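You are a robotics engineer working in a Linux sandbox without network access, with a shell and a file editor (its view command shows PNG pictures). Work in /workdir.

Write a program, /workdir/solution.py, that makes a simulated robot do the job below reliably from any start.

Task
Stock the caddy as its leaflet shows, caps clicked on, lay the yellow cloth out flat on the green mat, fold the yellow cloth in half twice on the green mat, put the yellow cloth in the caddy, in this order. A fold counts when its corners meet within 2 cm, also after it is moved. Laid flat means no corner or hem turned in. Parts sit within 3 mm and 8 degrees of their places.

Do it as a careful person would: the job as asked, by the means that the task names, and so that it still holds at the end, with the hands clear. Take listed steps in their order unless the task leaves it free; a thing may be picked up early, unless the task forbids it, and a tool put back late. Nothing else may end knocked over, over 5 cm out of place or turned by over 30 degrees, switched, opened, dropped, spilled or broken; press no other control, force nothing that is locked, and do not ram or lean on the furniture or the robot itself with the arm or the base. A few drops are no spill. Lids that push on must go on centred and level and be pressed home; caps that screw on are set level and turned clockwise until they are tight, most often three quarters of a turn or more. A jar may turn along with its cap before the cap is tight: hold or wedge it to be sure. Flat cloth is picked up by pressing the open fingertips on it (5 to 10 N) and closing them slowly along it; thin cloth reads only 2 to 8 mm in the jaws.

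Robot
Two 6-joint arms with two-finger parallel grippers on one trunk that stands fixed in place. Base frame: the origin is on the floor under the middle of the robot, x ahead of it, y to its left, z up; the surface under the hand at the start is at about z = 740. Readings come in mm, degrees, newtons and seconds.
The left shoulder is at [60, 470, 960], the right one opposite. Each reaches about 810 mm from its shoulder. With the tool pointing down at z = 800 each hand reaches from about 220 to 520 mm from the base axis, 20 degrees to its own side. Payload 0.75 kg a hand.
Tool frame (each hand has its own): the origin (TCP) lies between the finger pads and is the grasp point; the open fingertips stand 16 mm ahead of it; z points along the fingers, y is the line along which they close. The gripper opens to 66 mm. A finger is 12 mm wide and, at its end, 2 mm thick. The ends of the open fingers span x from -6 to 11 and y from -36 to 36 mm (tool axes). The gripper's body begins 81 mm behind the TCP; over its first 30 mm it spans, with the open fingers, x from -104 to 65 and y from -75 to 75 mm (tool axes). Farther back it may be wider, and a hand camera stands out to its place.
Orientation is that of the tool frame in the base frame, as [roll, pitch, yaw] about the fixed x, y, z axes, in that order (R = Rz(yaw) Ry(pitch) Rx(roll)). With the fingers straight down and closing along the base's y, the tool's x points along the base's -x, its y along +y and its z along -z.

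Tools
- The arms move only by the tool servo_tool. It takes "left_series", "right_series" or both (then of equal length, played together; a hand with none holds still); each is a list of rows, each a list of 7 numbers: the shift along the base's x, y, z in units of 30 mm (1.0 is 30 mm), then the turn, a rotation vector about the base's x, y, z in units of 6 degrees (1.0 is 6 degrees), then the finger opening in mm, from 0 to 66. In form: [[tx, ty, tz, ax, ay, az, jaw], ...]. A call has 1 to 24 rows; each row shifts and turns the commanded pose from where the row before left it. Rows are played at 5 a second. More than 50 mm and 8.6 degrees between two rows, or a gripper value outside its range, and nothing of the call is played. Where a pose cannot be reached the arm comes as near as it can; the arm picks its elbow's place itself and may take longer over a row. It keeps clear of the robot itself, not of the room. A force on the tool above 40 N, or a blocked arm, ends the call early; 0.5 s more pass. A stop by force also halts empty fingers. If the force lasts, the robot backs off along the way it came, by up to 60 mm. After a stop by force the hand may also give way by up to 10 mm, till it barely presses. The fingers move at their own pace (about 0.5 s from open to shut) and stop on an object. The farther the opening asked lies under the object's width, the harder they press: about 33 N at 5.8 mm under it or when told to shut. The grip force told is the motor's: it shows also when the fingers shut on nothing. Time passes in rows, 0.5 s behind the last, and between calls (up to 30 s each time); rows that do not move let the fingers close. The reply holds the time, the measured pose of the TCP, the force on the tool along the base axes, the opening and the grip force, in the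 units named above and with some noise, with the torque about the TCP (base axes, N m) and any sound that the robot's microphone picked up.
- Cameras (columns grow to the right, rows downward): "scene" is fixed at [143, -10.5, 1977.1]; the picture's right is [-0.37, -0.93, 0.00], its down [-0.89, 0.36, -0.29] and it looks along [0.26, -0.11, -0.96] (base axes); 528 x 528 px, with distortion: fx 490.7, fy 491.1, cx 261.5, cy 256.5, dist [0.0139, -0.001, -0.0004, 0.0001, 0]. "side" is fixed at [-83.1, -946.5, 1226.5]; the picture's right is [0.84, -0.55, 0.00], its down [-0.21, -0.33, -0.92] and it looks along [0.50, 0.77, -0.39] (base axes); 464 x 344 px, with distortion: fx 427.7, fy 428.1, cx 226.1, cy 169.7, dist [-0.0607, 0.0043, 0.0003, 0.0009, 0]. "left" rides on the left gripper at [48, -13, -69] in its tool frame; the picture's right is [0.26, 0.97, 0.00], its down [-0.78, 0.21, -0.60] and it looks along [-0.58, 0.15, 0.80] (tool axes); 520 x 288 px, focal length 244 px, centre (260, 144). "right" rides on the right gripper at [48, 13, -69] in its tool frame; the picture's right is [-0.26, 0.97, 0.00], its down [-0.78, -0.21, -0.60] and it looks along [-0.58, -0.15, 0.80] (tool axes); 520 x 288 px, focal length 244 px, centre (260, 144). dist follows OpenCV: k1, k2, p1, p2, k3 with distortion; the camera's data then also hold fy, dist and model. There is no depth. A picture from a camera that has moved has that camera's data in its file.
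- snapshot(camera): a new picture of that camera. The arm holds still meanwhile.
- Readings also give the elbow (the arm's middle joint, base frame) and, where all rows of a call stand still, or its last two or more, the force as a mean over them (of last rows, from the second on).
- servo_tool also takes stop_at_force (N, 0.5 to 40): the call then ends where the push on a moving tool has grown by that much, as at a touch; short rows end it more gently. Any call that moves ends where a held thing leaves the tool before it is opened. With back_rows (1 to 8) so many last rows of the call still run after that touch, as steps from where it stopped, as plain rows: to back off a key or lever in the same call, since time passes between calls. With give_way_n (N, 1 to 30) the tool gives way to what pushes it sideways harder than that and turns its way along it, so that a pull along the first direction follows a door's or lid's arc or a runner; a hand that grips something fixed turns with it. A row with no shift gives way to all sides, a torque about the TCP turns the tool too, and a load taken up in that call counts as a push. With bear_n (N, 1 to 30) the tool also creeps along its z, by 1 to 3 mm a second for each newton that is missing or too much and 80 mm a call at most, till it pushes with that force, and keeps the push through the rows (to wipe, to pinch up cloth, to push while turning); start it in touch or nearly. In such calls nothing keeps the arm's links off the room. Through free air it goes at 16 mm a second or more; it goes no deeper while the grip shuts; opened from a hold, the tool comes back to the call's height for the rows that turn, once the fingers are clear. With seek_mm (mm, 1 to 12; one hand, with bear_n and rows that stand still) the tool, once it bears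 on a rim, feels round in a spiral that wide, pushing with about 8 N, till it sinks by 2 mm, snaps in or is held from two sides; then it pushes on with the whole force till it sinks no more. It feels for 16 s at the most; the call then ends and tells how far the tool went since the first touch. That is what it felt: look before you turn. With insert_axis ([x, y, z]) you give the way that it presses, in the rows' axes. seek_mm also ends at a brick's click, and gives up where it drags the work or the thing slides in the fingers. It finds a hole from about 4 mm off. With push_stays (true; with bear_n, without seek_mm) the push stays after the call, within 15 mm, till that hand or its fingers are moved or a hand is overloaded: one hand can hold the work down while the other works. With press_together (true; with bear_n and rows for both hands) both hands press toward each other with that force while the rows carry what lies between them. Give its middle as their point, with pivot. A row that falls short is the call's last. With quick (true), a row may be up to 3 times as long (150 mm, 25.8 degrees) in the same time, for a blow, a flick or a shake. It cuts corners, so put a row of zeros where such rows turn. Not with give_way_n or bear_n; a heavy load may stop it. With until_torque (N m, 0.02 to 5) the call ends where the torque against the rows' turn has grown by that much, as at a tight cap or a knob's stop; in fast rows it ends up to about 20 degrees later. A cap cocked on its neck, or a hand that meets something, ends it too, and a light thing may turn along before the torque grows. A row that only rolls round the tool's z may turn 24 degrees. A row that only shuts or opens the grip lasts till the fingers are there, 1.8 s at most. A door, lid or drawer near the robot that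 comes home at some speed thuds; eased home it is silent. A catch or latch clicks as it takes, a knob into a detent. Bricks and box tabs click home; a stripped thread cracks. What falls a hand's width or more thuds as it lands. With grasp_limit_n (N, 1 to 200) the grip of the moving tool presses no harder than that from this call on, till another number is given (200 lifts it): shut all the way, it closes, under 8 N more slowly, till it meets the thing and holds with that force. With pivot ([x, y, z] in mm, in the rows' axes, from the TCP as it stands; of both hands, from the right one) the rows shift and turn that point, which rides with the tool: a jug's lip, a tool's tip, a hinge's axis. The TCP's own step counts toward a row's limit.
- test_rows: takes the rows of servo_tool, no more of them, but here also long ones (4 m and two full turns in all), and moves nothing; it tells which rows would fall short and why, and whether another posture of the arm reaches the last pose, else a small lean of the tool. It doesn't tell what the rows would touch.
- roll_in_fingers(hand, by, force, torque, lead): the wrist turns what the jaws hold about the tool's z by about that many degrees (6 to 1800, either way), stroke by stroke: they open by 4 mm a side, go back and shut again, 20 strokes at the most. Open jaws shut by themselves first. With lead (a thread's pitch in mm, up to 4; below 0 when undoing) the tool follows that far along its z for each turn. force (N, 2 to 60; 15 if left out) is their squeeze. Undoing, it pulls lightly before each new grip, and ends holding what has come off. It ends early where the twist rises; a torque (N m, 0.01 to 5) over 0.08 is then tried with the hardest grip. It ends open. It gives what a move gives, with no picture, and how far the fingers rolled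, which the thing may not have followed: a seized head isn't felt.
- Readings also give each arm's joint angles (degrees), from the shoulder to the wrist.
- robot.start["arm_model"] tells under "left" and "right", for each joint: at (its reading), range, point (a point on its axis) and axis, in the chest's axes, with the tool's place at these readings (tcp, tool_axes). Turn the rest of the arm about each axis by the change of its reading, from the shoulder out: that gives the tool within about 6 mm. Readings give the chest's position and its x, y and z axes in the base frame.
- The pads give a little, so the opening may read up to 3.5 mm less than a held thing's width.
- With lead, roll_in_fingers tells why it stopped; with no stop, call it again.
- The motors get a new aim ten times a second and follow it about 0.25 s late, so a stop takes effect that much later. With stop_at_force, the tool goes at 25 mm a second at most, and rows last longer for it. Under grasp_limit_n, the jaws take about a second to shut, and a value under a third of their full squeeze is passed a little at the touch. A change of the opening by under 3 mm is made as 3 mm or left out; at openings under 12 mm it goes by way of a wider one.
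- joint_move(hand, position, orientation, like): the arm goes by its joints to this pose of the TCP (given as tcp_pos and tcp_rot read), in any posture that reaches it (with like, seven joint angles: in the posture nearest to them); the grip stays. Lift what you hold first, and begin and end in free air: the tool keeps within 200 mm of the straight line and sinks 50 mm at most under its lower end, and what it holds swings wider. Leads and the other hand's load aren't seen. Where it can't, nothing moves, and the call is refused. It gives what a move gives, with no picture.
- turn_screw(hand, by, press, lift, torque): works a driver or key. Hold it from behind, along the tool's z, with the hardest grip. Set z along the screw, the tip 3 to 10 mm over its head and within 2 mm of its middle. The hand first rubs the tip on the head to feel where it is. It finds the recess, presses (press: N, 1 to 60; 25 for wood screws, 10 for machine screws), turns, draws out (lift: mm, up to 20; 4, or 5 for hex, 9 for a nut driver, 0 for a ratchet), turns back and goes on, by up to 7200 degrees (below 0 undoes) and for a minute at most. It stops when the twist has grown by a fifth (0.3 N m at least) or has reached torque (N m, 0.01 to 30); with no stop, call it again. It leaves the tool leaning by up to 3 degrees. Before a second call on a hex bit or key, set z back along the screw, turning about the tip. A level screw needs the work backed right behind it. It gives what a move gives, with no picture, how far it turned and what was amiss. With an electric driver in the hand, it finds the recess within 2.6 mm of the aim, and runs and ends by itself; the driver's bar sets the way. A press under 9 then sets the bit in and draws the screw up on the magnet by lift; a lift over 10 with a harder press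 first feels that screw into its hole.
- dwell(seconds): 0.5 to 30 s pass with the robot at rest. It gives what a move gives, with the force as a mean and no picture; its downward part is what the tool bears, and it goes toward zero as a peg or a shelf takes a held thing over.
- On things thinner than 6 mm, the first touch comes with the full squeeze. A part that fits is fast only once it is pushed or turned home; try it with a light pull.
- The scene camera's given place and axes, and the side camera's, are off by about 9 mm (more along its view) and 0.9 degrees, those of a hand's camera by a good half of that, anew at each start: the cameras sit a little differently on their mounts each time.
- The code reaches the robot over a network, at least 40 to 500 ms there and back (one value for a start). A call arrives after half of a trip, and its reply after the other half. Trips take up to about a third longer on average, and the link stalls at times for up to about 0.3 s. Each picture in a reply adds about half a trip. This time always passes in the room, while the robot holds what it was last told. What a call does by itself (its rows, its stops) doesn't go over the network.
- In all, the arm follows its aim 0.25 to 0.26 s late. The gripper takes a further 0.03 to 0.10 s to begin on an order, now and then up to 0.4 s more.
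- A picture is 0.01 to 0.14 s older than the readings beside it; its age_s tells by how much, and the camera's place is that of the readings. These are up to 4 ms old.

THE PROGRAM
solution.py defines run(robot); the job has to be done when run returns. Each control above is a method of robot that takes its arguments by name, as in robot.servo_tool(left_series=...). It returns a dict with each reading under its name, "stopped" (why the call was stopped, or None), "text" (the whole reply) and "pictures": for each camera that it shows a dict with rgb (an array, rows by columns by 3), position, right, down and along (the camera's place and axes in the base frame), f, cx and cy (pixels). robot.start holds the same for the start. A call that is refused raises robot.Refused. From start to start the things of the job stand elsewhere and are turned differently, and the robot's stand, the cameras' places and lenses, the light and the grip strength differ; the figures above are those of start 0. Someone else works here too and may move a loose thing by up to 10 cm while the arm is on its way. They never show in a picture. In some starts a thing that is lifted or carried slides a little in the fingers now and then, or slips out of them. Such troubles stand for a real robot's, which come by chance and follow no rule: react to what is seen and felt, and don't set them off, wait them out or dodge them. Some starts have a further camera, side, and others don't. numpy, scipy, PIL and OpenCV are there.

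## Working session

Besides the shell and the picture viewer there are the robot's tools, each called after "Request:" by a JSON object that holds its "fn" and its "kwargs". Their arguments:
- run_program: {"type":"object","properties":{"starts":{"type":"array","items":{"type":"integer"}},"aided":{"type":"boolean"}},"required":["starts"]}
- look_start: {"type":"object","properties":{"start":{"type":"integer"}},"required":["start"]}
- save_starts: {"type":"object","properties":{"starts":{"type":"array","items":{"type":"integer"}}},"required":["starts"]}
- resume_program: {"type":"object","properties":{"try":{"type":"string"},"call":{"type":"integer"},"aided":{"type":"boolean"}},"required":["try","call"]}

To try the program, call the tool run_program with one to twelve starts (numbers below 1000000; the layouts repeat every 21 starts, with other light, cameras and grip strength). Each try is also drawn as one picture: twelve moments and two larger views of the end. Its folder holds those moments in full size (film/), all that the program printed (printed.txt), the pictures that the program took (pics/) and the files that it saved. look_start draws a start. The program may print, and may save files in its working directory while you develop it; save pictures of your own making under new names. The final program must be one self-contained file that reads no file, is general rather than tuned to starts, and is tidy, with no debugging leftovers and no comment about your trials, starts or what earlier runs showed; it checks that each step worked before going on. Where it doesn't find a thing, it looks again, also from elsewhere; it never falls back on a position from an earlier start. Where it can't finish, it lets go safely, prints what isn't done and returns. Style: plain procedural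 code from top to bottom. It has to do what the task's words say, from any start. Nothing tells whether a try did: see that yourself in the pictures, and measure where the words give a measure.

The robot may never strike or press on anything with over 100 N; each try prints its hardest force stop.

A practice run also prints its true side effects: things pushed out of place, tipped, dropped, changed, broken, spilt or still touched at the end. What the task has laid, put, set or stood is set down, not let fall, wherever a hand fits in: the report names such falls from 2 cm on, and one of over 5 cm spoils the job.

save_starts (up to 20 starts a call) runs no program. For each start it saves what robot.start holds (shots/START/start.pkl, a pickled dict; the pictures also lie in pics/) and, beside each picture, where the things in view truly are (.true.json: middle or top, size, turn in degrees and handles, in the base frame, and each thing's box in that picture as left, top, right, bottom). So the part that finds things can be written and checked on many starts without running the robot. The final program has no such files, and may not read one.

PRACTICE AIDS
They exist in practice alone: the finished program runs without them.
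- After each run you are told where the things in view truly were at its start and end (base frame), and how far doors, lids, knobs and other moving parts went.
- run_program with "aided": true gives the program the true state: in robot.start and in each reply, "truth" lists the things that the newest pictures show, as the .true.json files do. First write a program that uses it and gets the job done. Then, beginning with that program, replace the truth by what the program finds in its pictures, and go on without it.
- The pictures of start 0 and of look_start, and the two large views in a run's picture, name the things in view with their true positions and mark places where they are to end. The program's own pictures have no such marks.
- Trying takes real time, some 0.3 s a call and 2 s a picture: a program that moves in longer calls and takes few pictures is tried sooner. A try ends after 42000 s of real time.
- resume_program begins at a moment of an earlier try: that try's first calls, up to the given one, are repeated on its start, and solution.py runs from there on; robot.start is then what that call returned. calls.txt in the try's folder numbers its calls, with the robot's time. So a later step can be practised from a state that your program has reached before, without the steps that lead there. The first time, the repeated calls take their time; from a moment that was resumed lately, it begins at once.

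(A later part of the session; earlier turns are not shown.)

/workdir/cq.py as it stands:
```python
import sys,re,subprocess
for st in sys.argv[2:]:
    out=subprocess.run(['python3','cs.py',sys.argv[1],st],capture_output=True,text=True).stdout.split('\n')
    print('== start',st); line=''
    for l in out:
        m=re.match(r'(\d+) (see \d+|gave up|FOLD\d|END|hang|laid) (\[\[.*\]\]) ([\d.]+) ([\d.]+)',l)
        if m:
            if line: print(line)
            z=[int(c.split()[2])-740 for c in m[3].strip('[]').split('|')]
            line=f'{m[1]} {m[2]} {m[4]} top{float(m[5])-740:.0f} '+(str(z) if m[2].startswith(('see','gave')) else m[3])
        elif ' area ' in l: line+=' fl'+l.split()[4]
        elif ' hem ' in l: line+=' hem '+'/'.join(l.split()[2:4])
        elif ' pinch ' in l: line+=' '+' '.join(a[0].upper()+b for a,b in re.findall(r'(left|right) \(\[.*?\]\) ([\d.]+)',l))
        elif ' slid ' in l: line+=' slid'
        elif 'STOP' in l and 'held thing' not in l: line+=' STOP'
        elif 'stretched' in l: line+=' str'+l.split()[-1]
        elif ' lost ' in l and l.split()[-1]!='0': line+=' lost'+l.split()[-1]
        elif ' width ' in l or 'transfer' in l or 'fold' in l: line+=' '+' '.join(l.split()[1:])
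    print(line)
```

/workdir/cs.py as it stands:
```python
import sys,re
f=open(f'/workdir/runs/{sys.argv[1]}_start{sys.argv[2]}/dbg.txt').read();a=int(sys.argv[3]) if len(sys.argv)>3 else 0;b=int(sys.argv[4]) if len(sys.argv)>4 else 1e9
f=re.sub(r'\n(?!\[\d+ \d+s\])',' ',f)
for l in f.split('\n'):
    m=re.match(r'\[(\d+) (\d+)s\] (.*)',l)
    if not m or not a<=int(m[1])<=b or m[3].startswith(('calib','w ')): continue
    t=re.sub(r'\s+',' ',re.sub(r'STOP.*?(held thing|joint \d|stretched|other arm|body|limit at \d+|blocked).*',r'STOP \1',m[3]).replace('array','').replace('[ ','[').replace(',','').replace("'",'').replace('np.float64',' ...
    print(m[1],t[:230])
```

Request:
{"fn": "run_program", "kwargs": {"starts": [84,85,87,89,92,93,95,96,97,98,101,102], "aided": true}}

```text
start 84: the program ran to its end; ended at 1467 s after 954 calls; force stops 1, the hardest at 40 N; side effects: none; picture: runs/062_start84/film.png
truly, at the start (base frame, mm): blue spray bottle middle [393.0, -454.0, 793.0], turned -93.0 degrees; swab tube middle [340.0, -459.0, 781.0], turned 42.0 degrees; yellow dusting brush middle [288.0, -250.0, 785.0], turned -97.0 degrees; red air puffer middle [359.0, -151.0, 796.0], turned -36.0 degrees; orange spray cap middle [301.0, -513.0, 752.0], turned -149.0 degrees; green swab lid middle [290.0, -336.0, 748.0], turned -67.0 degrees; yellow cloth middle [494.0, -137.0, 763.0], its own corners [[464.0, -96.0, 741.0], [408.0, -142.0, 764.0], [572.0, -219.0, 768.0], [532.0, -93.0, 741.0]], 22% lying open; green mat top [574.0, -35.0, 740.0], turned -90.0 degrees; caddy top [471.0, -310.0, 744.0], turned -90.0 degrees; white cleaning caddy middle [500.0, -310.0, 754.0], turned -90.0 degrees; brass thumb nut middle [357.0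, -620.0, 750.0], turned -90.0 degrees; burnt processor middle [262.0, -633.0, 755.0], turned -90.0 degrees; finned aluminium block middle [447.0, -648.0, 757.0], turned -86.0 degrees; caddy leaflet middle [763.0, -215.0, 873.0], turned -88.0 degrees
truly, at the end (base frame, mm): blue spray bottle middle [600.0, -245.0, 797.0], turned -114.0 degrees; swab tube middle [601.0, -294.0, 785.0], turned 144.0 degrees; yellow dusting brush middle [601.0, -335.0, 789.0], turned -89.0 degrees; red air puffer middle [602.0, -383.0, 800.0], turned -37.0 degrees; orange spray cap middle [600.0, -245.0, 842.0], turned -120.0 degrees; green swab lid middle [601.0, -294.0, 824.0], turned 49.0 degrees; yellow cloth middle [416.0, -45.0, 742.0], its own corners [[252.0, -171.0, 740.0], [291.0, 116.0, 757.0], [574.0, 76.0, 741.0], [535.0, -211.0, 741.0]], 98% lying open; green mat top [574.0, -35.0, 740.0], turned -90.0 degrees; caddy top [470.0, -318.0, 744.0], turned -89.0 degrees; brass thumb nut middle [357.0, -620.0, 750.0], turned -90.0 degrees; finned aluminium block middle [447.0, -648.0, 757.0], turned -86.0 degrees; burnt processor middle [262.0, -633.0, 755.0], turned -90.0 degrees; brass thumb nut middle [357.0, -676.0, 750.0], turned -90.0 degrees; pink chip rest middle [262.0, -633.0, 746.0], turned -90.0 degrees; white cleaning caddy middle [499.0, -318.0, 754.0], turned -89.0 degrees; white data lead middle [392.0, 672.0, 743.0]
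[228 298s] stocked ['bottle', 'tube', 'brush', 'puffer', 'lid', 'cap']
[951 1463s] the cloth could not be laid out flat

start 85: the program ran to its end; ended at 1467 s after 955 calls; force stops 1, the hardest at 40 N; side effects: none; picture: runs/062_start85/film.png
truly, at the start (base frame, mm): blue spray bottle middle [412.0, -445.0, 793.0], turned 9.0 degrees; swab tube middle [510.0, -413.0, 781.0], turned 136.0 degrees; yellow dusting brush middle [323.0, -206.0, 785.0], turned -73.0 degrees; red air puffer middle [404.0, 41.0, 796.0], turned -85.0 degrees; orange spray cap middle [329.0, -28.0, 752.0], turned -75.0 degrees; green swab lid middle [328.0, -149.0, 748.0], turned 165.0 degrees; yellow cloth middle [509.0, -32.0, 756.0], its own corners [[458.0, 3.0, 741.0], [438.0, -77.0, 749.0], [621.0, -75.0, 741.0], [522.0, 33.0, 741.0]], 27% lying open; green mat top [574.0, 15.0, 740.0], turned -90.0 degrees; caddy top [471.0, -260.0, 744.0], turned -90.0 degrees; white cleaning caddy middle [500.0, -260.0, 754.0], turned -90.0 degrees; brass thumb nut middle [357.0, -570.0, 750.0], turned -90.0 degrees; caddy leaflet middle [750.0, -194.0, 873.0], turned -90.0 degrees; burnt processor middle [262.0, -583.0, 755.0], turned -90.0 degrees; pink chip rest middle [262.0, -583.0, 746.0], turned -90.0 degrees
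truly, at the end (base frame, mm): blue spray bottle middle [600.0, -190.0, 797.0], turned 93.0 degrees; swab tube middle [601.0, -238.0, 785.0], turned 169.0 degrees; yellow dusting brush middle [601.0, -281.0, 789.0], turned -88.0 degrees; red air puffer middle [600.0, -328.0, 800.0], turned -97.0 degrees; orange spray cap middle [600.0, -190.0, 842.0], turned -135.0 degrees; green swab lid middle [601.0, -238.0, 824.0], turned -138.0 degrees; yellow cloth middle [438.0, -92.0, 755.0], its own corners [[422.0, -201.0, 745.0], [415.0, 64.0, 741.0], [396.0, -12.0, 745.0], [447.0, -250.0, 756.0]], 44% lying open; green mat top [574.0, 15.0, 740.0], turned -90.0 degrees; caddy top [470.0, -260.0, 744.0], turned -90.0 degrees; brass thumb nut middle [357.0, -570.0, 750.0], turned -90.0 degrees; finned aluminium block middle [447.0, -598.0, 757.0], turned -86.0 degrees; brass thumb nut middle [357.0, -626.0, 750.0], turned -90.0 degrees; burnt processor middle [262.0, -583.0, 755.0], turned -90.0 degrees; pink chip rest middle [262.0, -583.0, 746.0], turned -90.0 degrees; white cleaning caddy middle [499.0, -260.0, 754.0], turned -90.0 degrees; white data lead middle [392.0, 722.0, 743.0]
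[227 293s] stocked ['bottle', 'tube', 'brush', 'puffer', 'lid', 'cap']
[952 1463s] the cloth could not be laid out flat

start 87: the program ran to its end; ended at 944 s after 625 calls; force stops 0; side effects: none; picture: runs/062_start87/film.png
truly, at the start (base frame, mm): blue spray bottle middle [374.0, -201.0, 793.0], turned 73.0 degrees; swab tube middle [353.0, -400.0, 781.0], turned -75.0 degrees; yellow dusting brush middle [367.0, -288.0, 785.0], turned -96.0 degrees; red air puffer middle [504.0, -71.0, 796.0], turned 70.0 degrees; orange spray cap middle [372.0, 80.0, 752.0], turned 139.0 degrees; green swab lid middle [482.0, -410.0, 748.0], turned -130.0 degrees; yellow cloth middle [565.0, 8.0, 758.0], its own corners [[520.0, 42.0, 741.0], [475.0, -22.0, 754.0], [668.0, -53.0, 741.0], [560.0, 66.0, 755.0]], 27% lying open; green mat top [624.0, 15.0, 740.0], turned -90.0 degrees; caddy top [521.0, -260.0, 744.0], turned -90.0 degrees; white cleaning caddy middle [550.0, -260.0, 754.0], turned -90.0 degrees
truly, at the end (base frame, mm): blue spray bottle middle [651.0, -190.0, 797.0], turned 121.0 degrees; swab tube middle [652.0, -238.0, 785.0], turned -119.0 degrees; yellow dusting brush middle [652.0, -280.0, 789.0], turned -91.0 degrees; red air puffer middle [651.0, -328.0, 800.0], turned 75.0 degrees; orange spray cap middle [651.0, -190.0, 842.0], turned 77.0 degrees; green swab lid middle [652.0, -238.0, 824.0], turned 117.0 degrees; yellow cloth middle [523.0, -270.0, 749.0], its own corners [[599.0, -205.0, 748.0], [601.0, -207.0, 749.0], [603.0, -213.0, 755.0], [598.0, -208.0, 746.0]], 26% lying open; green mat top [624.0, 15.0, 740.0], turned -90.0 degrees; caddy top [521.0, -260.0, 744.0], turned -90.0 degrees; brass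 thumb nut middle [407.0, -570.0, 750.0], turned -90.0 degrees; burnt processor middle [312.0, -583.0, 755.0], turned -90.0 degrees; pink chip rest middle [312.0, -583.0, 746.0], turned -90.0 degrees; brass thumb nut middle [407.0, -626.0, 750.0], turned -90.0 degrees; finned aluminium block middle [497.0, -598.0, 757.0], turned -86.0 degrees; white data lead middle [442.0, 722.0, 743.0]; black clamp bar middle [307.0, -768.0, 744.0], turned -88.0 degrees
[239 307s] stocked ['bottle', 'tube', 'brush', 'puffer', 'lid', 'cap']
[621 939s] stowed

start 89: the program ran to its end; ended at 1548 s after 971 calls; force stops 0; side effects: none; picture: runs/062_start89/film.png
truly, at the start (base frame, mm): blue spray bottle middle [294.0, 38.0, 793.0], turned -24.0 degrees; swab tube middle [456.0, -414.0, 781.0], turned 94.0 degrees; yellow dusting brush middle [314.0, -206.0, 785.0], turned -88.0 degrees; red air puffer middle [491.0, -79.0, 796.0], turned 46.0 degrees; orange spray cap middle [314.0, -79.0, 752.0], turned -86.0 degrees; green swab lid middle [362.0, -398.0, 748.0], turned -97.0 degrees; yellow cloth middle [481.0, 24.0, 758.0], its own corners [[432.0, 59.0, 741.0], [399.0, -10.0, 747.0], [594.0, -38.0, 741.0], [481.0, 83.0, 748.0]], 28% lying open; green mat top [574.0, 15.0, 740.0], turned -90.0 degrees; caddy top [471.0, -260.0, 744.0], turned -90.0 degrees; white cleaning caddy middle [500.0, -260.0, 754.0], turned -90.0 degrees
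truly, at the end (base frame, mm): blue spray bottle middle [602.0, -189.0, 797.0], turned -55.0 degrees; swab tube middle [602.0, -237.0, 785.0], turned 164.0 degrees; yellow dusting brush middle [602.0, -280.0, 789.0], turned -88.0 degrees; red air puffer middle [601.0, -327.0, 800.0], turned 54.0 degrees; orange spray cap middle [602.0, -189.0, 842.0], turned -87.0 degrees; green swab lid middle [602.0, -237.0, 824.0], turned -130.0 degrees; yellow cloth middle [476.0, -266.0, 749.0], its own corners [[545.0, -202.0, 752.0], [548.0, -207.0, 745.0], [554.0, -207.0, 757.0], [552.0, -204.0, 758.0]], 27% lying open; green mat top [574.0, 15.0, 740.0], turned -90.0 degrees; caddy top [471.0, -260.0, 744.0], turned -90.0 degrees; brass thumb nut middle [357.0, -570.0, 750.0], turned -90.0 degrees; finned aluminium block middle [447.0, -598.0, 757.0], turned -86.0 degrees; burnt processor middle [262.0, -583.0, 755.0], turned -90.0 degrees; brass thumb nut middle [357.0, -626.0, 750.0], turned -90.0 degrees; pink chip rest middle [262.0, -583.0, 746.0], turned -90.0 degrees; white cleaning caddy middle [500.0, -260.0, 754.0], turned -90.0 degrees; white data lead middle [392.0, 722.0, 743.0]
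[274 370s] stocked ['bottle', 'tube', 'brush', 'puffer', 'lid', 'cap']
[967 1544s] stowed

start 92: the program ran to its end; ended at 429 s after 353 calls; force stops 0; side effects: none; picture: runs/062_start92/film.png
truly, at the start (base frame, mm): blue spray bottle middle [304.0, -392.0, 793.0], turned -68.0 degrees; swab tube middle [377.0, -478.0, 781.0], turned 148.0 degrees; yellow dusting brush middle [289.0, -313.0, 785.0], turned -108.0 degrees; red air puffer middle [422.0, -72.0, 796.0], turned 39.0 degrees; orange spray cap middle [476.0, -424.0, 752.0], turned -19.0 degrees; green swab lid middle [325.0, -156.0, 748.0], turned -5.0 degrees; yellow cloth middle [438.0, 36.0, 756.0], its own corners [[408.0, 76.0, 741.0], [354.0, 34.0, 748.0], [512.0, -73.0, 741.0], [478.0, 84.0, 746.0]], 26% lying open; green mat top [574.0, 16.0, 740.0], turned -90.0 degrees; caddy top [471.0, -260.0, 744.0], turned -90.0 degrees; white cleaning caddy middle [500.0, -260.0, 754.0], turned -90.0 degrees; brass thumb nut middle [357.0, -570.0, 750.0], turned -90.0 degrees
truly, at the end (base frame, mm): blue spray bottle middle [602.0, -189.0, 797.0], turned 0.0 degrees; swab tube middle [602.0, -237.0, 785.0], turned -104.0 degrees; yellow dusting brush middle [289.0, -313.0, 785.0], turned -108.0 degrees; red air puffer middle [601.0, -327.0, 800.0], turned 4.0 degrees; orange spray cap middle [602.0, -189.0, 842.0], turned 69.0 degrees; green swab lid middle [602.0, -237.0, 824.0], turned 18.0 degrees; yellow cloth middle [473.0, 209.0, 758.0], its own corners [[410.0, 210.0, 741.0], [522.0, 197.0, 775.0], [445.0, 104.0, 741.0], [456.0, 166.0, 741.0]], 21% lying open; green mat top [574.0, 16.0, 740.0], turned -90.0 degrees; caddy top [471.0, -260.0,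 744.0], turned -90.0 degrees; brass thumb nut middle [357.0, -570.0, 750.0], turned -90.0 degrees; finned aluminium block middle [447.0, -598.0, 757.0], turned -86.0 degrees; brass thumb nut middle [357.0, -626.0, 750.0], turned -90.0 degrees; burnt processor middle [262.0, -583.0, 755.0], turned -90.0 degrees; pink chip rest middle [262.0, -583.0, 746.0], turned -90.0 degrees; white cleaning caddy middle [500.0, -260.0, 754.0], turned -90.0 degrees; white data lead middle [392.0, 722.0, 743.0]
[165 200s] the brush could not be put in its place
[299 351s] stocked ['bottle', 'tube', 'puffer', 'lid', 'cap']
[350 426s] the cloth is nowhere to be seen

start 93: the program ran to its end; ended at 703 s after 480 calls; force stops 0; side effects: none; picture: runs/062_start93/film.png
truly, at the start (base frame, mm): blue spray bottle middle [396.0, 22.0, 793.0], turned 56.0 degrees; swab tube middle [385.0, -441.0, 781.0], turned -100.0 degrees; yellow dusting brush middle [298.0, -294.0, 785.0], turned -74.0 degrees; red air puffer middle [264.0, 6.0, 796.0], turned 122.0 degrees; orange spray cap middle [295.0, -78.0, 752.0], turned 175.0 degrees; green swab lid middle [300.0, -350.0, 748.0], turned 98.0 degrees; yellow cloth middle [485.0, -70.0, 756.0], its own corners [[438.0, -37.0, 741.0], [412.0, -108.0, 745.0], [594.0, -115.0, 741.0], [481.0, 3.0, 743.0]], 28% lying open; green mat top [574.0, 15.0, 740.0], turned -90.0 degrees; caddy top [471.0, -260.0, 744.0], turned -90.0 degrees; white cleaning caddy middle [500.0, -260.0, 754.0], turned -90.0 degrees
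truly, at the end (base frame, mm): blue spray bottle middle [600.0, -190.0, 797.0], turned 30.0 degrees; swab tube middle [601.0, -238.0, 785.0], turned 1.0 degrees; yellow dusting brush middle [601.0, -281.0, 789.0], turned -93.0 degrees; red air puffer middle [600.0, -328.0, 800.0], turned 101.0 degrees; orange spray cap middle [600.0, -190.0, 842.0], turned -167.0 degrees; green swab lid middle [601.0, -238.0, 824.0], turned 43.0 degrees; yellow cloth middle [478.0, -270.0, 748.0], its own corners [[552.0, -214.0, 756.0], [552.0, -206.0, 745.0], [552.0, -206.0, 750.0], [555.0, -206.0, 758.0]], 26% lying open; green mat top [574.0, 15.0, 740.0], turned -90.0 degrees; caddy top [470.0, -261.0, 744.0], turned -90.0 degrees; brass thumb nut middle [357.0, -570.0, 750.0], turned -90.0 degrees; finned aluminium block middle [447.0, -598.0, 757.0], turned -86.0 degrees; brass thumb nut middle [357.0, -626.0, 750.0], turned -90.0 degrees; burnt processor middle [262.0, -583.0, 755.0], turned -90.0 degrees; pink chip rest middle [262.0, -583.0, 746.0], turned -90.0 degrees; white cleaning caddy middle [499.0, -261.0, 754.0], turned -90.0 degrees; white data lead middle [392.0, 722.0, 743.0]
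[247 330s] stocked ['bottle', 'tube', 'brush', 'puffer', 'lid', 'cap']
[476 700s] stowed

start 95: the program ran to its end; ended at 660 s after 501 calls; force stops 1, the hardest at 40 N; side effects: none; picture: runs/062_start95/film.png
truly, at the start (base frame, mm): blue spray bottle middle [450.0, 74.0, 793.0], turned 150.0 degrees; swab tube middle [315.0, -292.0, 781.0], turned -127.0 degrees; yellow dusting brush middle [338.0, -154.0, 785.0], turned -86.0 degrees; red air puffer middle [304.0, -84.0, 796.0], turned 10.0 degrees; orange spray cap middle [395.0, -321.0, 752.0], turned 42.0 degrees; green swab lid middle [393.0, -373.0, 748.0], turned -87.0 degrees; yellow cloth middle [474.0, 16.0, 760.0], its own corners [[421.0, 88.0, 741.0], [416.0, -20.0, 741.0], [573.0, -9.0, 741.0], [467.0, 85.0, 751.0]], 26% lying open; green mat top [574.0, 116.0, 740.0], turned -90.0 degrees; caddy top [471.0, -160.0, 744.0], turned -90.0 degrees; white cleaning caddy middle [500.0, -160.0, 754.0], turned -90.0 degrees; brass thumb nut middle [357.0, -470.0, 750.0], turned -90.0 degrees
truly, at the end (base frame, mm): blue spray bottle middle [601.0, -90.0, 797.0], turned 121.0 degrees; swab tube middle [602.0, -137.0, 785.0], turned -56.0 degrees; yellow dusting brush middle [601.0, -179.0, 789.0], turned -90.0 degrees; red air puffer middle [601.0, -227.0, 800.0], turned -2.0 degrees; orange spray cap middle [601.0, -90.0, 842.0], turned 137.0 degrees; green swab lid middle [602.0, -137.0, 824.0], turned -104.0 degrees; yellow cloth middle [476.0, -176.0, 748.0], its own corners [[550.0, -115.0, 745.0], [551.0, -112.0, 746.0], [545.0, -101.0, 748.0], [543.0, -108.0, 751.0]], 26% lying open; green mat top [574.0, 116.0, 740.0], turned -90.0 degrees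; caddy top [471.0, -160.0, 744.0], turned -90.0 degrees; brass thumb nut middle [357.0, -470.0, 750.0], turned -90.0 degrees; brass thumb nut middle [357.0, -526.0, 750.0], turned -90.0 degrees; finned aluminium block middle [447.0, -498.0, 757.0], turned -86.0 degrees; burnt processor middle [262.0, -483.0, 755.0], turned -90.0 degrees; pink chip rest middle [262.0, -483.0, 746.0], turned -90.0 degrees; black clamp bar middle [257.0, -668.0, 744.0], turned -88.0 degrees; test board leaflet middle [676.0, -688.0, 873.0], turned -90.0 degrees
[280 329s] stocked ['bottle', 'tube', 'brush', 'puffer', 'lid', 'cap']
[498 657s] stowed

start 96: the program ran to its end; ended at 849 s after 602 calls; force stops 0; side effects: none; picture: runs/062_start96/film.png
truly, at the start (base frame, mm): blue spray bottle middle [410.0, -90.0, 793.0], turned 69.0 degrees; swab tube middle [346.0, -409.0, 781.0], turned -90.0 degrees; yellow dusting brush middle [307.0, -273.0, 785.0], turned -76.0 degrees; red air puffer middle [365.0, -24.0, 796.0], turned -150.0 degrees; orange spray cap middle [503.0, -436.0, 752.0], turned 130.0 degrees; green swab lid middle [315.0, -329.0, 748.0], turned 45.0 degrees; yellow cloth middle [445.0, 11.0, 755.0], its own corners [[409.0, 76.0, 741.0], [324.0, 26.0, 748.0], [550.0, -56.0, 741.0], [471.0, 78.0, 741.0]], 32% lying open; green mat top [574.0, 15.0, 740.0], turned -90.0 degrees; caddy top [471.0, -260.0, 744.0], turned -90.0 degrees; white cleaning caddy middle [500.0, -260.0, 754.0], turned -90.0 degrees
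truly, at the end (base frame, mm): blue spray bottle middle [601.0, -191.0, 797.0], turned 50.0 degrees; swab tube middle [601.0, -237.0, 785.0], turned 7.0 degrees; yellow dusting brush middle [601.0, -280.0, 789.0], turned -87.0 degrees; red air puffer middle [600.0, -327.0, 800.0], turned -160.0 degrees; orange spray cap middle [601.0, -191.0, 842.0], turned -162.0 degrees; green swab lid middle [601.0, -237.0, 824.0], turned 165.0 degrees; yellow cloth middle [476.0, -270.0, 748.0], its own corners [[553.0, -210.0, 745.0], [550.0, -209.0, 751.0], [550.0, -202.0, 749.0], [552.0, -209.0, 748.0]], 26% lying open; green mat top [574.0, 15.0, 740.0], turned -90.0 degrees; caddy top [470.0, -260.0, 744.0], turned -90.0 degrees; brass thumb nut middle [357.0, -570.0, 750.0], turned -90.0 degrees; finned aluminium block middle [447.0, -598.0, 757.0], turned -86.0 degrees; brass thumb nut middle [357.0, -626.0, 750.0], turned -90.0 degrees; burnt processor middle [262.0, -583.0, 755.0], turned -90.0 degrees; pink chip rest middle [262.0, -583.0, 746.0], turned -90.0 degrees; white cleaning caddy middle [499.0, -260.0, 754.0], turned -90.0 degrees; white data lead middle [392.0, 722.0, 743.0]
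[238 293s] stocked ['bottle', 'tube', 'brush', 'puffer', 'lid', 'cap']
[598 845s] stowed

start 97: the program ran to its end; ended at 758 s after 498 calls; force stops 0; side effects: none; picture: runs/062_start97/film.png
truly, at the start (base frame, mm): blue spray bottle middle [504.0, 33.0, 793.0], turned 24.0 degrees; swab tube middle [326.0, -223.0, 781.0], turned 152.0 degrees; yellow dusting brush middle [424.0, -403.0, 785.0], turned -61.0 degrees; red air puffer middle [382.0, -82.0, 796.0], turned 68.0 degrees; orange spray cap middle [317.0, -281.0, 752.0], turned 93.0 degrees; green swab lid middle [374.0, -415.0, 748.0], turned -58.0 degrees; yellow cloth middle [426.0, 8.0, 758.0], its own corners [[401.0, 60.0, 741.0], [340.0, 4.0, 748.0], [508.0, -81.0, 741.0], [476.0, 65.0, 763.0]], 27% lying open; green mat top [574.0, 15.0, 740.0], turned -90.0 degrees; caddy top [471.0, -260.0, 744.0], turned -90.0 degrees; white cleaning caddy middle [500.0, -260.0, 754.0], turned -90.0 degrees; caddy leaflet middle [753.0, -246.0, 873.0], turned -90.0 degrees
truly, at the end (base frame, mm): blue spray bottle middle [601.0, -190.0, 797.0], turned -10.0 degrees; swab tube middle [601.0, -237.0, 785.0], turned 107.0 degrees; yellow dusting brush middle [601.0, -280.0, 789.0], turned 92.0 degrees; red air puffer middle [600.0, -328.0, 800.0], turned 62.0 degrees; orange spray cap middle [601.0, -190.0, 842.0], turned 162.0 degrees; green swab lid middle [601.0, -237.0, 824.0], turned -83.0 degrees; yellow cloth middle [476.0, -270.0, 748.0], its own corners [[553.0, -210.0, 745.0], [550.0, -211.0, 758.0], [550.0, -204.0, 752.0], [552.0, -211.0, 754.0]], 26% lying open; green mat top [574.0, 15.0, 740.0], turned -90.0 degrees; caddy top [470.0, -260.0, 744.0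], turned -90.0 degrees; brass thumb nut middle [357.0, -570.0, 750.0], turned -90.0 degrees; finned aluminium block middle [447.0, -598.0, 757.0], turned -86.0 degrees; brass thumb nut middle [357.0, -626.0, 750.0], turned -90.0 degrees; burnt processor middle [262.0, -583.0, 755.0], turned -90.0 degrees; pink chip rest middle [262.0, -583.0, 746.0], turned -90.0 degrees; white cleaning caddy middle [499.0, -260.0, 754.0], turned -90.0 degrees; white data lead middle [392.0, 722.0, 743.0]
[294 401s] stocked ['bottle', 'tube', 'brush', 'puffer', 'lid', 'cap']
[494 754s] stowed

start 98: the program ran to its end; ended at 1458 s after 846 calls; force stops 0; side effects: none; picture: runs/062_start98/film.png
truly, at the start (base frame, mm): blue spray bottle middle [425.0, 45.0, 793.0], turned 40.0 degrees; swab tube middle [318.0, -75.0, 781.0], turned 54.0 degrees; yellow dusting brush middle [323.0, -283.0, 785.0], turned -76.0 degrees; red air puffer middle [293.0, 7.0, 796.0], turned -171.0 degrees; orange spray cap middle [468.0, -402.0, 752.0], turned -161.0 degrees; green swab lid middle [326.0, -382.0, 748.0], turned -177.0 degrees; yellow cloth middle [555.0, -43.0, 755.0], its own corners [[517.0, -2.0, 741.0], [476.0, -64.0, 754.0], [645.0, -127.0, 741.0], [594.0, 7.0, 743.0]], 26% lying open; green mat top [574.0, 15.0, 740.0], turned -90.0 degrees; caddy top [471.0, -260.0, 744.0], turned -90.0 degrees; white cleaning caddy middle [500.0, -260.0, 754.0], turned -90.0 degrees
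truly, at the end (base frame, mm): blue spray bottle middle [601.0, -190.0, 797.0], turned 17.0 degrees; swab tube middle [602.0, -238.0, 785.0], turned 39.0 degrees; yellow dusting brush middle [602.0, -280.0, 789.0], turned -88.0 degrees; red air puffer middle [601.0, -328.0, 800.0], turned 169.0 degrees; orange spray cap middle [601.0, -190.0, 842.0], turned 161.0 degrees; green swab lid middle [602.0, -238.0, 824.0], turned 135.0 degrees; yellow cloth middle [473.0, -265.0, 749.0], its own corners [[548.0, -207.0, 754.0], [541.0, -196.0, 745.0], [540.0, -194.0, 751.0], [542.0, -192.0, 759.0]], 27% lying open; green mat top [574.0, 15.0, 740.0], turned -90.0 degrees; caddy top [471.0, -260.0, 744.0], turned -90.0 degrees; brass thumb nut middle [357.0, -570.0, 750.0], turned -90.0 degrees; finned aluminium block middle [447.0, -598.0, 757.0], turned -86.0 degrees; brass thumb nut middle [357.0, -626.0, 750.0], turned -90.0 degrees; burnt processor middle [262.0, -583.0, 755.0], turned -90.0 degrees; pink chip rest middle [262.0, -583.0, 746.0], turned -90.0 degrees; white cleaning caddy middle [500.0, -260.0, 754.0], turned -90.0 degrees; white data lead middle [392.0, 722.0, 743.0]
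[239 352s] stocked ['bottle', 'tube', 'brush', 'puffer', 'lid', 'cap']
[843 1453s] the cloth could not be laid out flat

start 101: the program ran to its end; ended at 1317 s after 848 calls; force stops 0; side effects: none; picture: runs/062_start101/film.png
truly, at the start (base frame, mm): blue spray bottle middle [445.0, -95.0, 793.0], turned 15.0 degrees; swab tube middle [306.0, -374.0, 781.0], turned 36.0 degrees; yellow dusting brush middle [429.0, -389.0, 785.0], turned -95.0 degrees; red air puffer middle [408.0, 40.0, 796.0], turned 34.0 degrees; orange spray cap middle [317.0, -188.0, 752.0], turned 176.0 degrees; green swab lid middle [311.0, -474.0, 748.0], turned 26.0 degrees; yellow cloth middle [541.0, -8.0, 756.0], its own corners [[520.0, 45.0, 741.0], [460.0, -7.0, 749.0], [606.0, -111.0, 741.0], [586.0, 41.0, 741.0]], 27% lying open; green mat top [574.0, 15.0, 740.0], turned -90.0 degrees; caddy top [471.0, -260.0, 744.0], turned -90.0 degrees; white cleaning caddy middle [500.0, -260.0, 754.0], turned -90.0 degrees
truly, at the end (base frame, mm): blue spray bottle middle [602.0, -191.0, 797.0], turned 2.0 degrees; swab tube middle [602.0, -237.0, 785.0], turned 120.0 degrees; yellow dusting brush middle [602.0, -280.0, 789.0], turned -88.0 degrees; red air puffer middle [602.0, -329.0, 800.0], turned 23.0 degrees; orange spray cap middle [602.0, -191.0, 842.0], turned -140.0 degrees; green swab lid middle [602.0, -237.0, 824.0], turned 177.0 degrees; yellow cloth middle [481.0, -274.0, 749.0], its own corners [[556.0, -206.0, 755.0], [555.0, -217.0, 754.0], [560.0, -217.0, 746.0], [549.0, -211.0, 759.0]], 26% lying open; green mat top [574.0, 15.0, 740.0], turned -90.0 degrees; caddy top [471.0, -260.0, 744.0], turned -90.0 degrees; brass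 thumb nut middle [357.0, -570.0, 750.0], turned -90.0 degrees; finned aluminium block middle [447.0, -598.0, 757.0], turned -86.0 degrees; brass thumb nut middle [357.0, -626.0, 750.0], turned -90.0 degrees; burnt processor middle [262.0, -583.0, 755.0], turned -90.0 degrees; pink chip rest middle [262.0, -583.0, 746.0], turned -90.0 degrees; white cleaning caddy middle [500.0, -260.0, 754.0], turned -90.0 degrees; white data lead middle [392.0, 722.0, 743.0]
[228 292s] stocked ['bottle', 'tube', 'brush', 'puffer', 'lid', 'cap']
[844 1313s] stowed

start 102: the program ran to its end; ended at 1499 s after 795 calls; force stops 0; side effects: none; picture: runs/062_start102/film.png
truly, at the start (base frame, mm): blue spray bottle middle [466.0, -27.0, 793.0], turned 22.0 degrees; swab tube middle [385.0, -477.0, 781.0], turned -22.0 degrees; yellow dusting brush middle [287.0, -259.0, 785.0], turned -76.0 degrees; red air puffer middle [412.0, -110.0, 796.0], turned 126.0 degrees; orange spray cap middle [299.0, -171.0, 752.0], turned -25.0 degrees; green swab lid middle [335.0, -219.0, 748.0], turned 173.0 degrees; yellow cloth middle [546.0, -69.0, 759.0], its own corners [[502.0, -43.0, 741.0], [471.0, -114.0, 748.0], [657.0, -108.0, 741.0], [576.0, 3.0, 759.0]], 24% lying open; green mat top [574.0, -35.0, 740.0], turned -90.0 degrees; caddy top [471.0, -310.0, 744.0], turned -90.0 degrees; white cleaning caddy middle [500.0, -310.0, 754.0], turned -90.0 degrees
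truly, at the end (base frame, mm): blue spray bottle middle [601.0, -240.0, 797.0], turned 5.0 degrees; swab tube middle [601.0, -287.0, 785.0], turned 67.0 degrees; yellow dusting brush middle [601.0, -330.0, 789.0], turned -87.0 degrees; red air puffer middle [600.0, -378.0, 800.0], turned 124.0 degrees; orange spray cap middle [601.0, -240.0, 842.0], turned 14.0 degrees; green swab lid middle [601.0, -287.0, 824.0], turned -109.0 degrees; yellow cloth middle [427.0, 180.0, 755.0], its own corners [[372.0, 111.0, 741.0], [463.0, 78.0, 756.0], [476.0, 107.0, 743.0], [509.0, 145.0, 741.0]], 21% lying open; green mat top [574.0, -35.0, 740.0], turned -90.0 degrees; caddy top [470.0, -310.0, 744.0], turned -90.0 degrees; brass thumb nut middle [357.0, -620.0, 750.0], turned -90.0 degrees; burnt processor middle [262.0, -633.0, 755.0], turned -90.0 degrees; finned aluminium block middle [447.0, -648.0, 757.0], turned -86.0 degrees; pink chip rest middle [262.0, -633.0, 746.0], turned -90.0 degrees; brass thumb nut middle [357.0, -676.0, 750.0], turned -90.0 degrees; white data lead middle [392.0, 672.0, 743.0]; white cleaning caddy middle [499.0, -310.0, 754.0], turned -90.0 degrees
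[314 494s] stocked ['bottle', 'tube', 'brush', 'puffer', 'lid', 'cap']
[792 1493s] the cloth could not be laid out flat
```

```bash
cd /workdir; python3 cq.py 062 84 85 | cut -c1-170
```

```text
== start 84
 STOP width 32.1 21.7 width 22.8 17.9 width 13.0 21.7 width 34.3 25.4 width 24.3 25.7 width 20.5 25.4
236 see 0 0.22 top66 [1, 24, 28, 1] fl39.6 L4.8
255 see 1 0.31 top50 [3, 28, 1, 1] fl28.9 hem 47/True L3.0 R2.0 str366
292 see 2 0.34 top39 [30, 1, 10, 4] fl155.7 hem 68/True L4.4 R2.5 str287
317 see 3 0.49 top28 [9, 1, 14, 3] fl365.6 hem 40/True L2.5 R2.9 str252
340 see 4 0.81 top26 [1, 1, 13, 2] fl12.9 slid
352 see 5 0.94 top13 [1, 1, 10, 3] fl6.6 slid
364 see 6 0.95 top11 [1, 1, 10, 6] fl7.5
381 see 7 0.96 top12 [1, 1, 11, 4] fl5.5
392 see 8 0.95 top12 [1, 1, 11, 3] fl5.9 slid
404 see 9 0.97 top12 [1, 1, 11, 4] fl4.3 hem 12/True L2.5 R2.6 str285
428 see 10 0.95 top12 [1, 1, 9, 4] fl5.3 slid
440 see 11 0.98 top11 [1, 2, 10, 4] fl5.5
451 see 12 0.99 top11 [1, 2, 10, 4] fl4.0 L3.8 R2.6
472 FOLD1 0.52 top18 [[411 266 741|420 -33 741|406 -47 752|419 247 747]] fl10.5 fold: AGAIN
477 see 0 0.52 top18 [1, 1, 12, 7] fl11.2 hem 115/True L2.3 R2.5 str278
501 see 1 0.55 top26 [1, 2, 11, 6] fl7.9 hem 9/True L2.5 R2.6 str279
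524 see 2 0.88 top16 [1, 1, 2, 1] fl13.8 slid
536 see 3 0.96 top16 [3, 2, 1, 1] fl6.8 slid
548 see 4 0.94 top15 [1, 7, 1, 1] fl14.7 slid
560 see 5 0.99 top12 [3, 5, 1, 1] fl6.8
577 see 6 0.98 top9 [1, 4, 1, 1] fl5.5 L2.5 R2.6
598 FOLD1 0.53 top15 [[436 252 741|426 -42 748|421 -30 741|400 266 742]] fl9.8 fold: AGAIN
603 see 0 0.53 top15 [1, 8, 1, 2] fl9.7 hem 12/True L13.0 R2.5 fold: dropped [2.0 2.5] STOP STOP STOP STOP
629 see 1 0.51 top45 [1, 1, 1, 4] fl30.4 hem 61/True L2.1 R10.1 str246
656 see 2 0.77 top21 [1, 1, 1, 1] fl15.2 hem 40/True L2.5 R2.5 str269
680 see 3 0.91 top14 [1, 1, 1, 1] fl12.0 slid
692 see 4 0.97 top7 [1, 4, 1, 1] fl10.4 slid
704 see 5 0.98 top10 [1, 4, 1, 1] fl12.9 slid
716 see 6 0.98 top11 [1, 4, 1, 1] fl7.0 slid
728 see 7 0.97 top8 [1, 4, 1, 1] fl5.8
745 see 8 0.97 top8 [1, 4, 1, 1] fl4.6 L2.5 R2.6
766 FOLD1 0.5 top15 [[422 261 747|426 -33 745|424 -28 741|406 262 752]] fl5.9 L3.0
792 FOLD2 0.27 top22 [[423 260 749|418 277 753|412 260 755|406 261 750]] fl8.2 R9.6
806 hang 0.22 top83 [[522 -57 749|517 -45 753|516 -63 752|505 -56 750]]
809 laid 0.25 top51 [[548 -253 747|546 -243 748|543 -263 751|542 -250 747]]
817 FOLD2 0.27 top27 [[547 -253 747|546 -242 748|543 -263 751|542 -250 747]] fl7.2 fold: AGAIN
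827 see 0 0.27 top27 [7, 8, 11, 7] fl12.2 R4.2 STOP
849 see 1 0.21 top40 [1, 1, 7, 11] fl13.2 L7.9
868 see 2 0.3 top50 [2, 6, 1, 2] fl25.9 hem 61/True L4.5 R2.6 str213
892 see 3 0.43 top45 [2, 2, 1, 1] fl30.6 hem 59/True L2.5 R1.8 str197
915 see 4 0.9 top17 [1, 15, 1, 1] fl13.1 slid
927 see 5 0.99 top17 [0, 17, 1, 1] fl9.9 slid
939 see 6 0.98 top17 [0, 17, 1, 1] fl15.6 slid
951 see 7 0.98 top17 [0, 17, 1, 1] fl9.9
954 END 0.98 top17 [[246 -173 740|283 114 757|566 76 741|529 -211 741]]
== start 85
 STOP width 32.3 20.6 width 22.7 21.3 width 13.0 20.9 width 35.0 20.2 width 24.6 21.5 width 20.7 21.1
232 see 0 0.27 top56 [1, 9, 1, 1] fl23.3 L3.5
251 see 1 0.26 top58 [1, 19, 19, 1] fl19.2 hem 101/True L16.3 R2.4 str144
274 see 2 0.42 top74 [3, 43, 1, 1] fl40.7 hem 55/True L0.7 R1.8 L9.2 str237 STOP
308 see 3 0.9 top23 [3, 1, 1, 3] fl13.2 slid
320 see 4 1.0 top16 [1, 1, 2, 1] fl12.6 slid
332 see 5 1.0 top17 [1, 1, 2, 1] fl8.5
349 see 6 1.0 top18 [1, 1, 2, 1] fl11.5 hem 11/True L2.6 R2.6 str275
370 see 7 0.89 top10 [7, 6, 1, 10] fl11.1 slid
382 see 8 0.91 top9 [5, 5, 1, 9] fl5.5 slid
394 see 9 0.9 top9 [5, 5, 1, 9] fl6.3 slid
406 see 10 0.9 top10 [4, 5, 1, 10] fl4.8 hem 13/True L2.6 R2.6 str269
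429 see 11 0.91 top15 [1, 1, 2, 9] fl7.8 slid
441 see 12 0.98 top11 [1, 1, 2, 11] fl9.2 slid
453 see 13 0.98 top12 [1, 1, 2, 12] fl7.5
470 see 14 0.99 top11 [1, 1, 2, 11] fl6.6 L2.6 R2.6
491 FOLD1 0.51 top7 [[417 -37 745|415 257 742|414 258 741|415 -34 741]] fl6.3 L3.1
517 FOLD2 0.27 top20 [[414 263 744|415 257 742|414 258 741|403 254 754]] fl10.0 R4.8
531 hang 0.2 top83 [[514 -3 745|516 -6 742|515 -6 741|503 -14 755]]
534 laid 0.24 top54 [[547 -201 748|547 -204 747|546 -205 745|536 -208 758]]
542 FOLD2 0.27 top18 [[547 -202 748|547 -205 747|547 -205 745|538 -210 758]] fl6.6 fold: AGAIN
552 see 0 0.27 top18 [8, 7, 5, 18] fl14.7 R4.0 STOP
574 see 1 0.22 top38 [1, 1, 2, 9] fl11.2 L11.4
593 see 2 0.24 top51 [1, 1, 1, 2] fl54.2 hem 69/True L4.2 R4.6 str239
619 see 3 0.59 top31 [1, 15, 1, 12] fl34.6 hem 43/True L2.6 R2.4 str265
643 see 4 0.85 top26 [4, 7, 11, 1] fl34.8 hem 14/True L2.4 R2.6 str271
666 see 5 0.93 top16 [1, 12, 1, 1] fl12.7 slid
678 see 6 0.98 top14 [1, 14, 1, 1] fl13.0 slid
690 see 7 0.98 top14 [1, 14, 1, 1] fl12.1 slid
702 see 8 0.99 top14 [1, 14, 1, 1] fl13.0
713 see 9 0.98 top14 [1, 14, 1, 1] fl12.8 hem 15/True L2.6 R2.9 str270
734 see 10 0.84 top20 [5, 12, 2, 10] fl7.6 slid
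746 see 11 0.87 top19 [5, 12, 2, 10] fl7.4 slid
758 see 12 0.89 top14 [9, 11, 2, 10] fl6.3 slid
770 see 13 0.88 top14 [8, 11, 2, 10] fl5.7 hem 51/True L2.6 R2.4 str234
792 see 14 0.91 top20 [1, 1, 1, 12] fl11.2 slid
804 see 15 0.99 top12 [1, 1, 2, 12] fl6.5
827 see 16 0.99 top9 [1, 1, 2, 9] fl4.4 L2.6 R2.6
848 FOLD1 0.49 top12 [[413 258 741|413 -36 747|415 -34 747|409 249 752]] fl5.0 lost97 L1.8 fold: back
869 FOLD1 0.49 top13 [[413 258 741|411 -36 746|414 -34 747|409 249 753]] fl6.7 L2.4
895 FOLD2 0.26 top23 [[413 258 741|361 196 758|416 259 752|409 249 752]] fl9.3 R10.8
909 hang 0.22 top81 [[498 6 741|458 -57 773|501 6 754|495 -2 752]]
912 laid 0.24 top55 [[533 -191 745|536 -210 753|536 -190 756|529 -196 754]]
920 FOLD2 0.26 top27 [[532 -190 745|536 -209 753|535 -188 756|529 -195 754]] fl4.8 fold: AGAIN
930 see 0 0.26 top27 [5, 13, 16, 14] fl10.5 R8.8 STOP
952 see 1 0.44 top43 [5, 1, 5, 16] fl49.3
955 END 0.44 top43 [[409 -197 745|398 68 741|380 -9 745|435 -246 756]]
```

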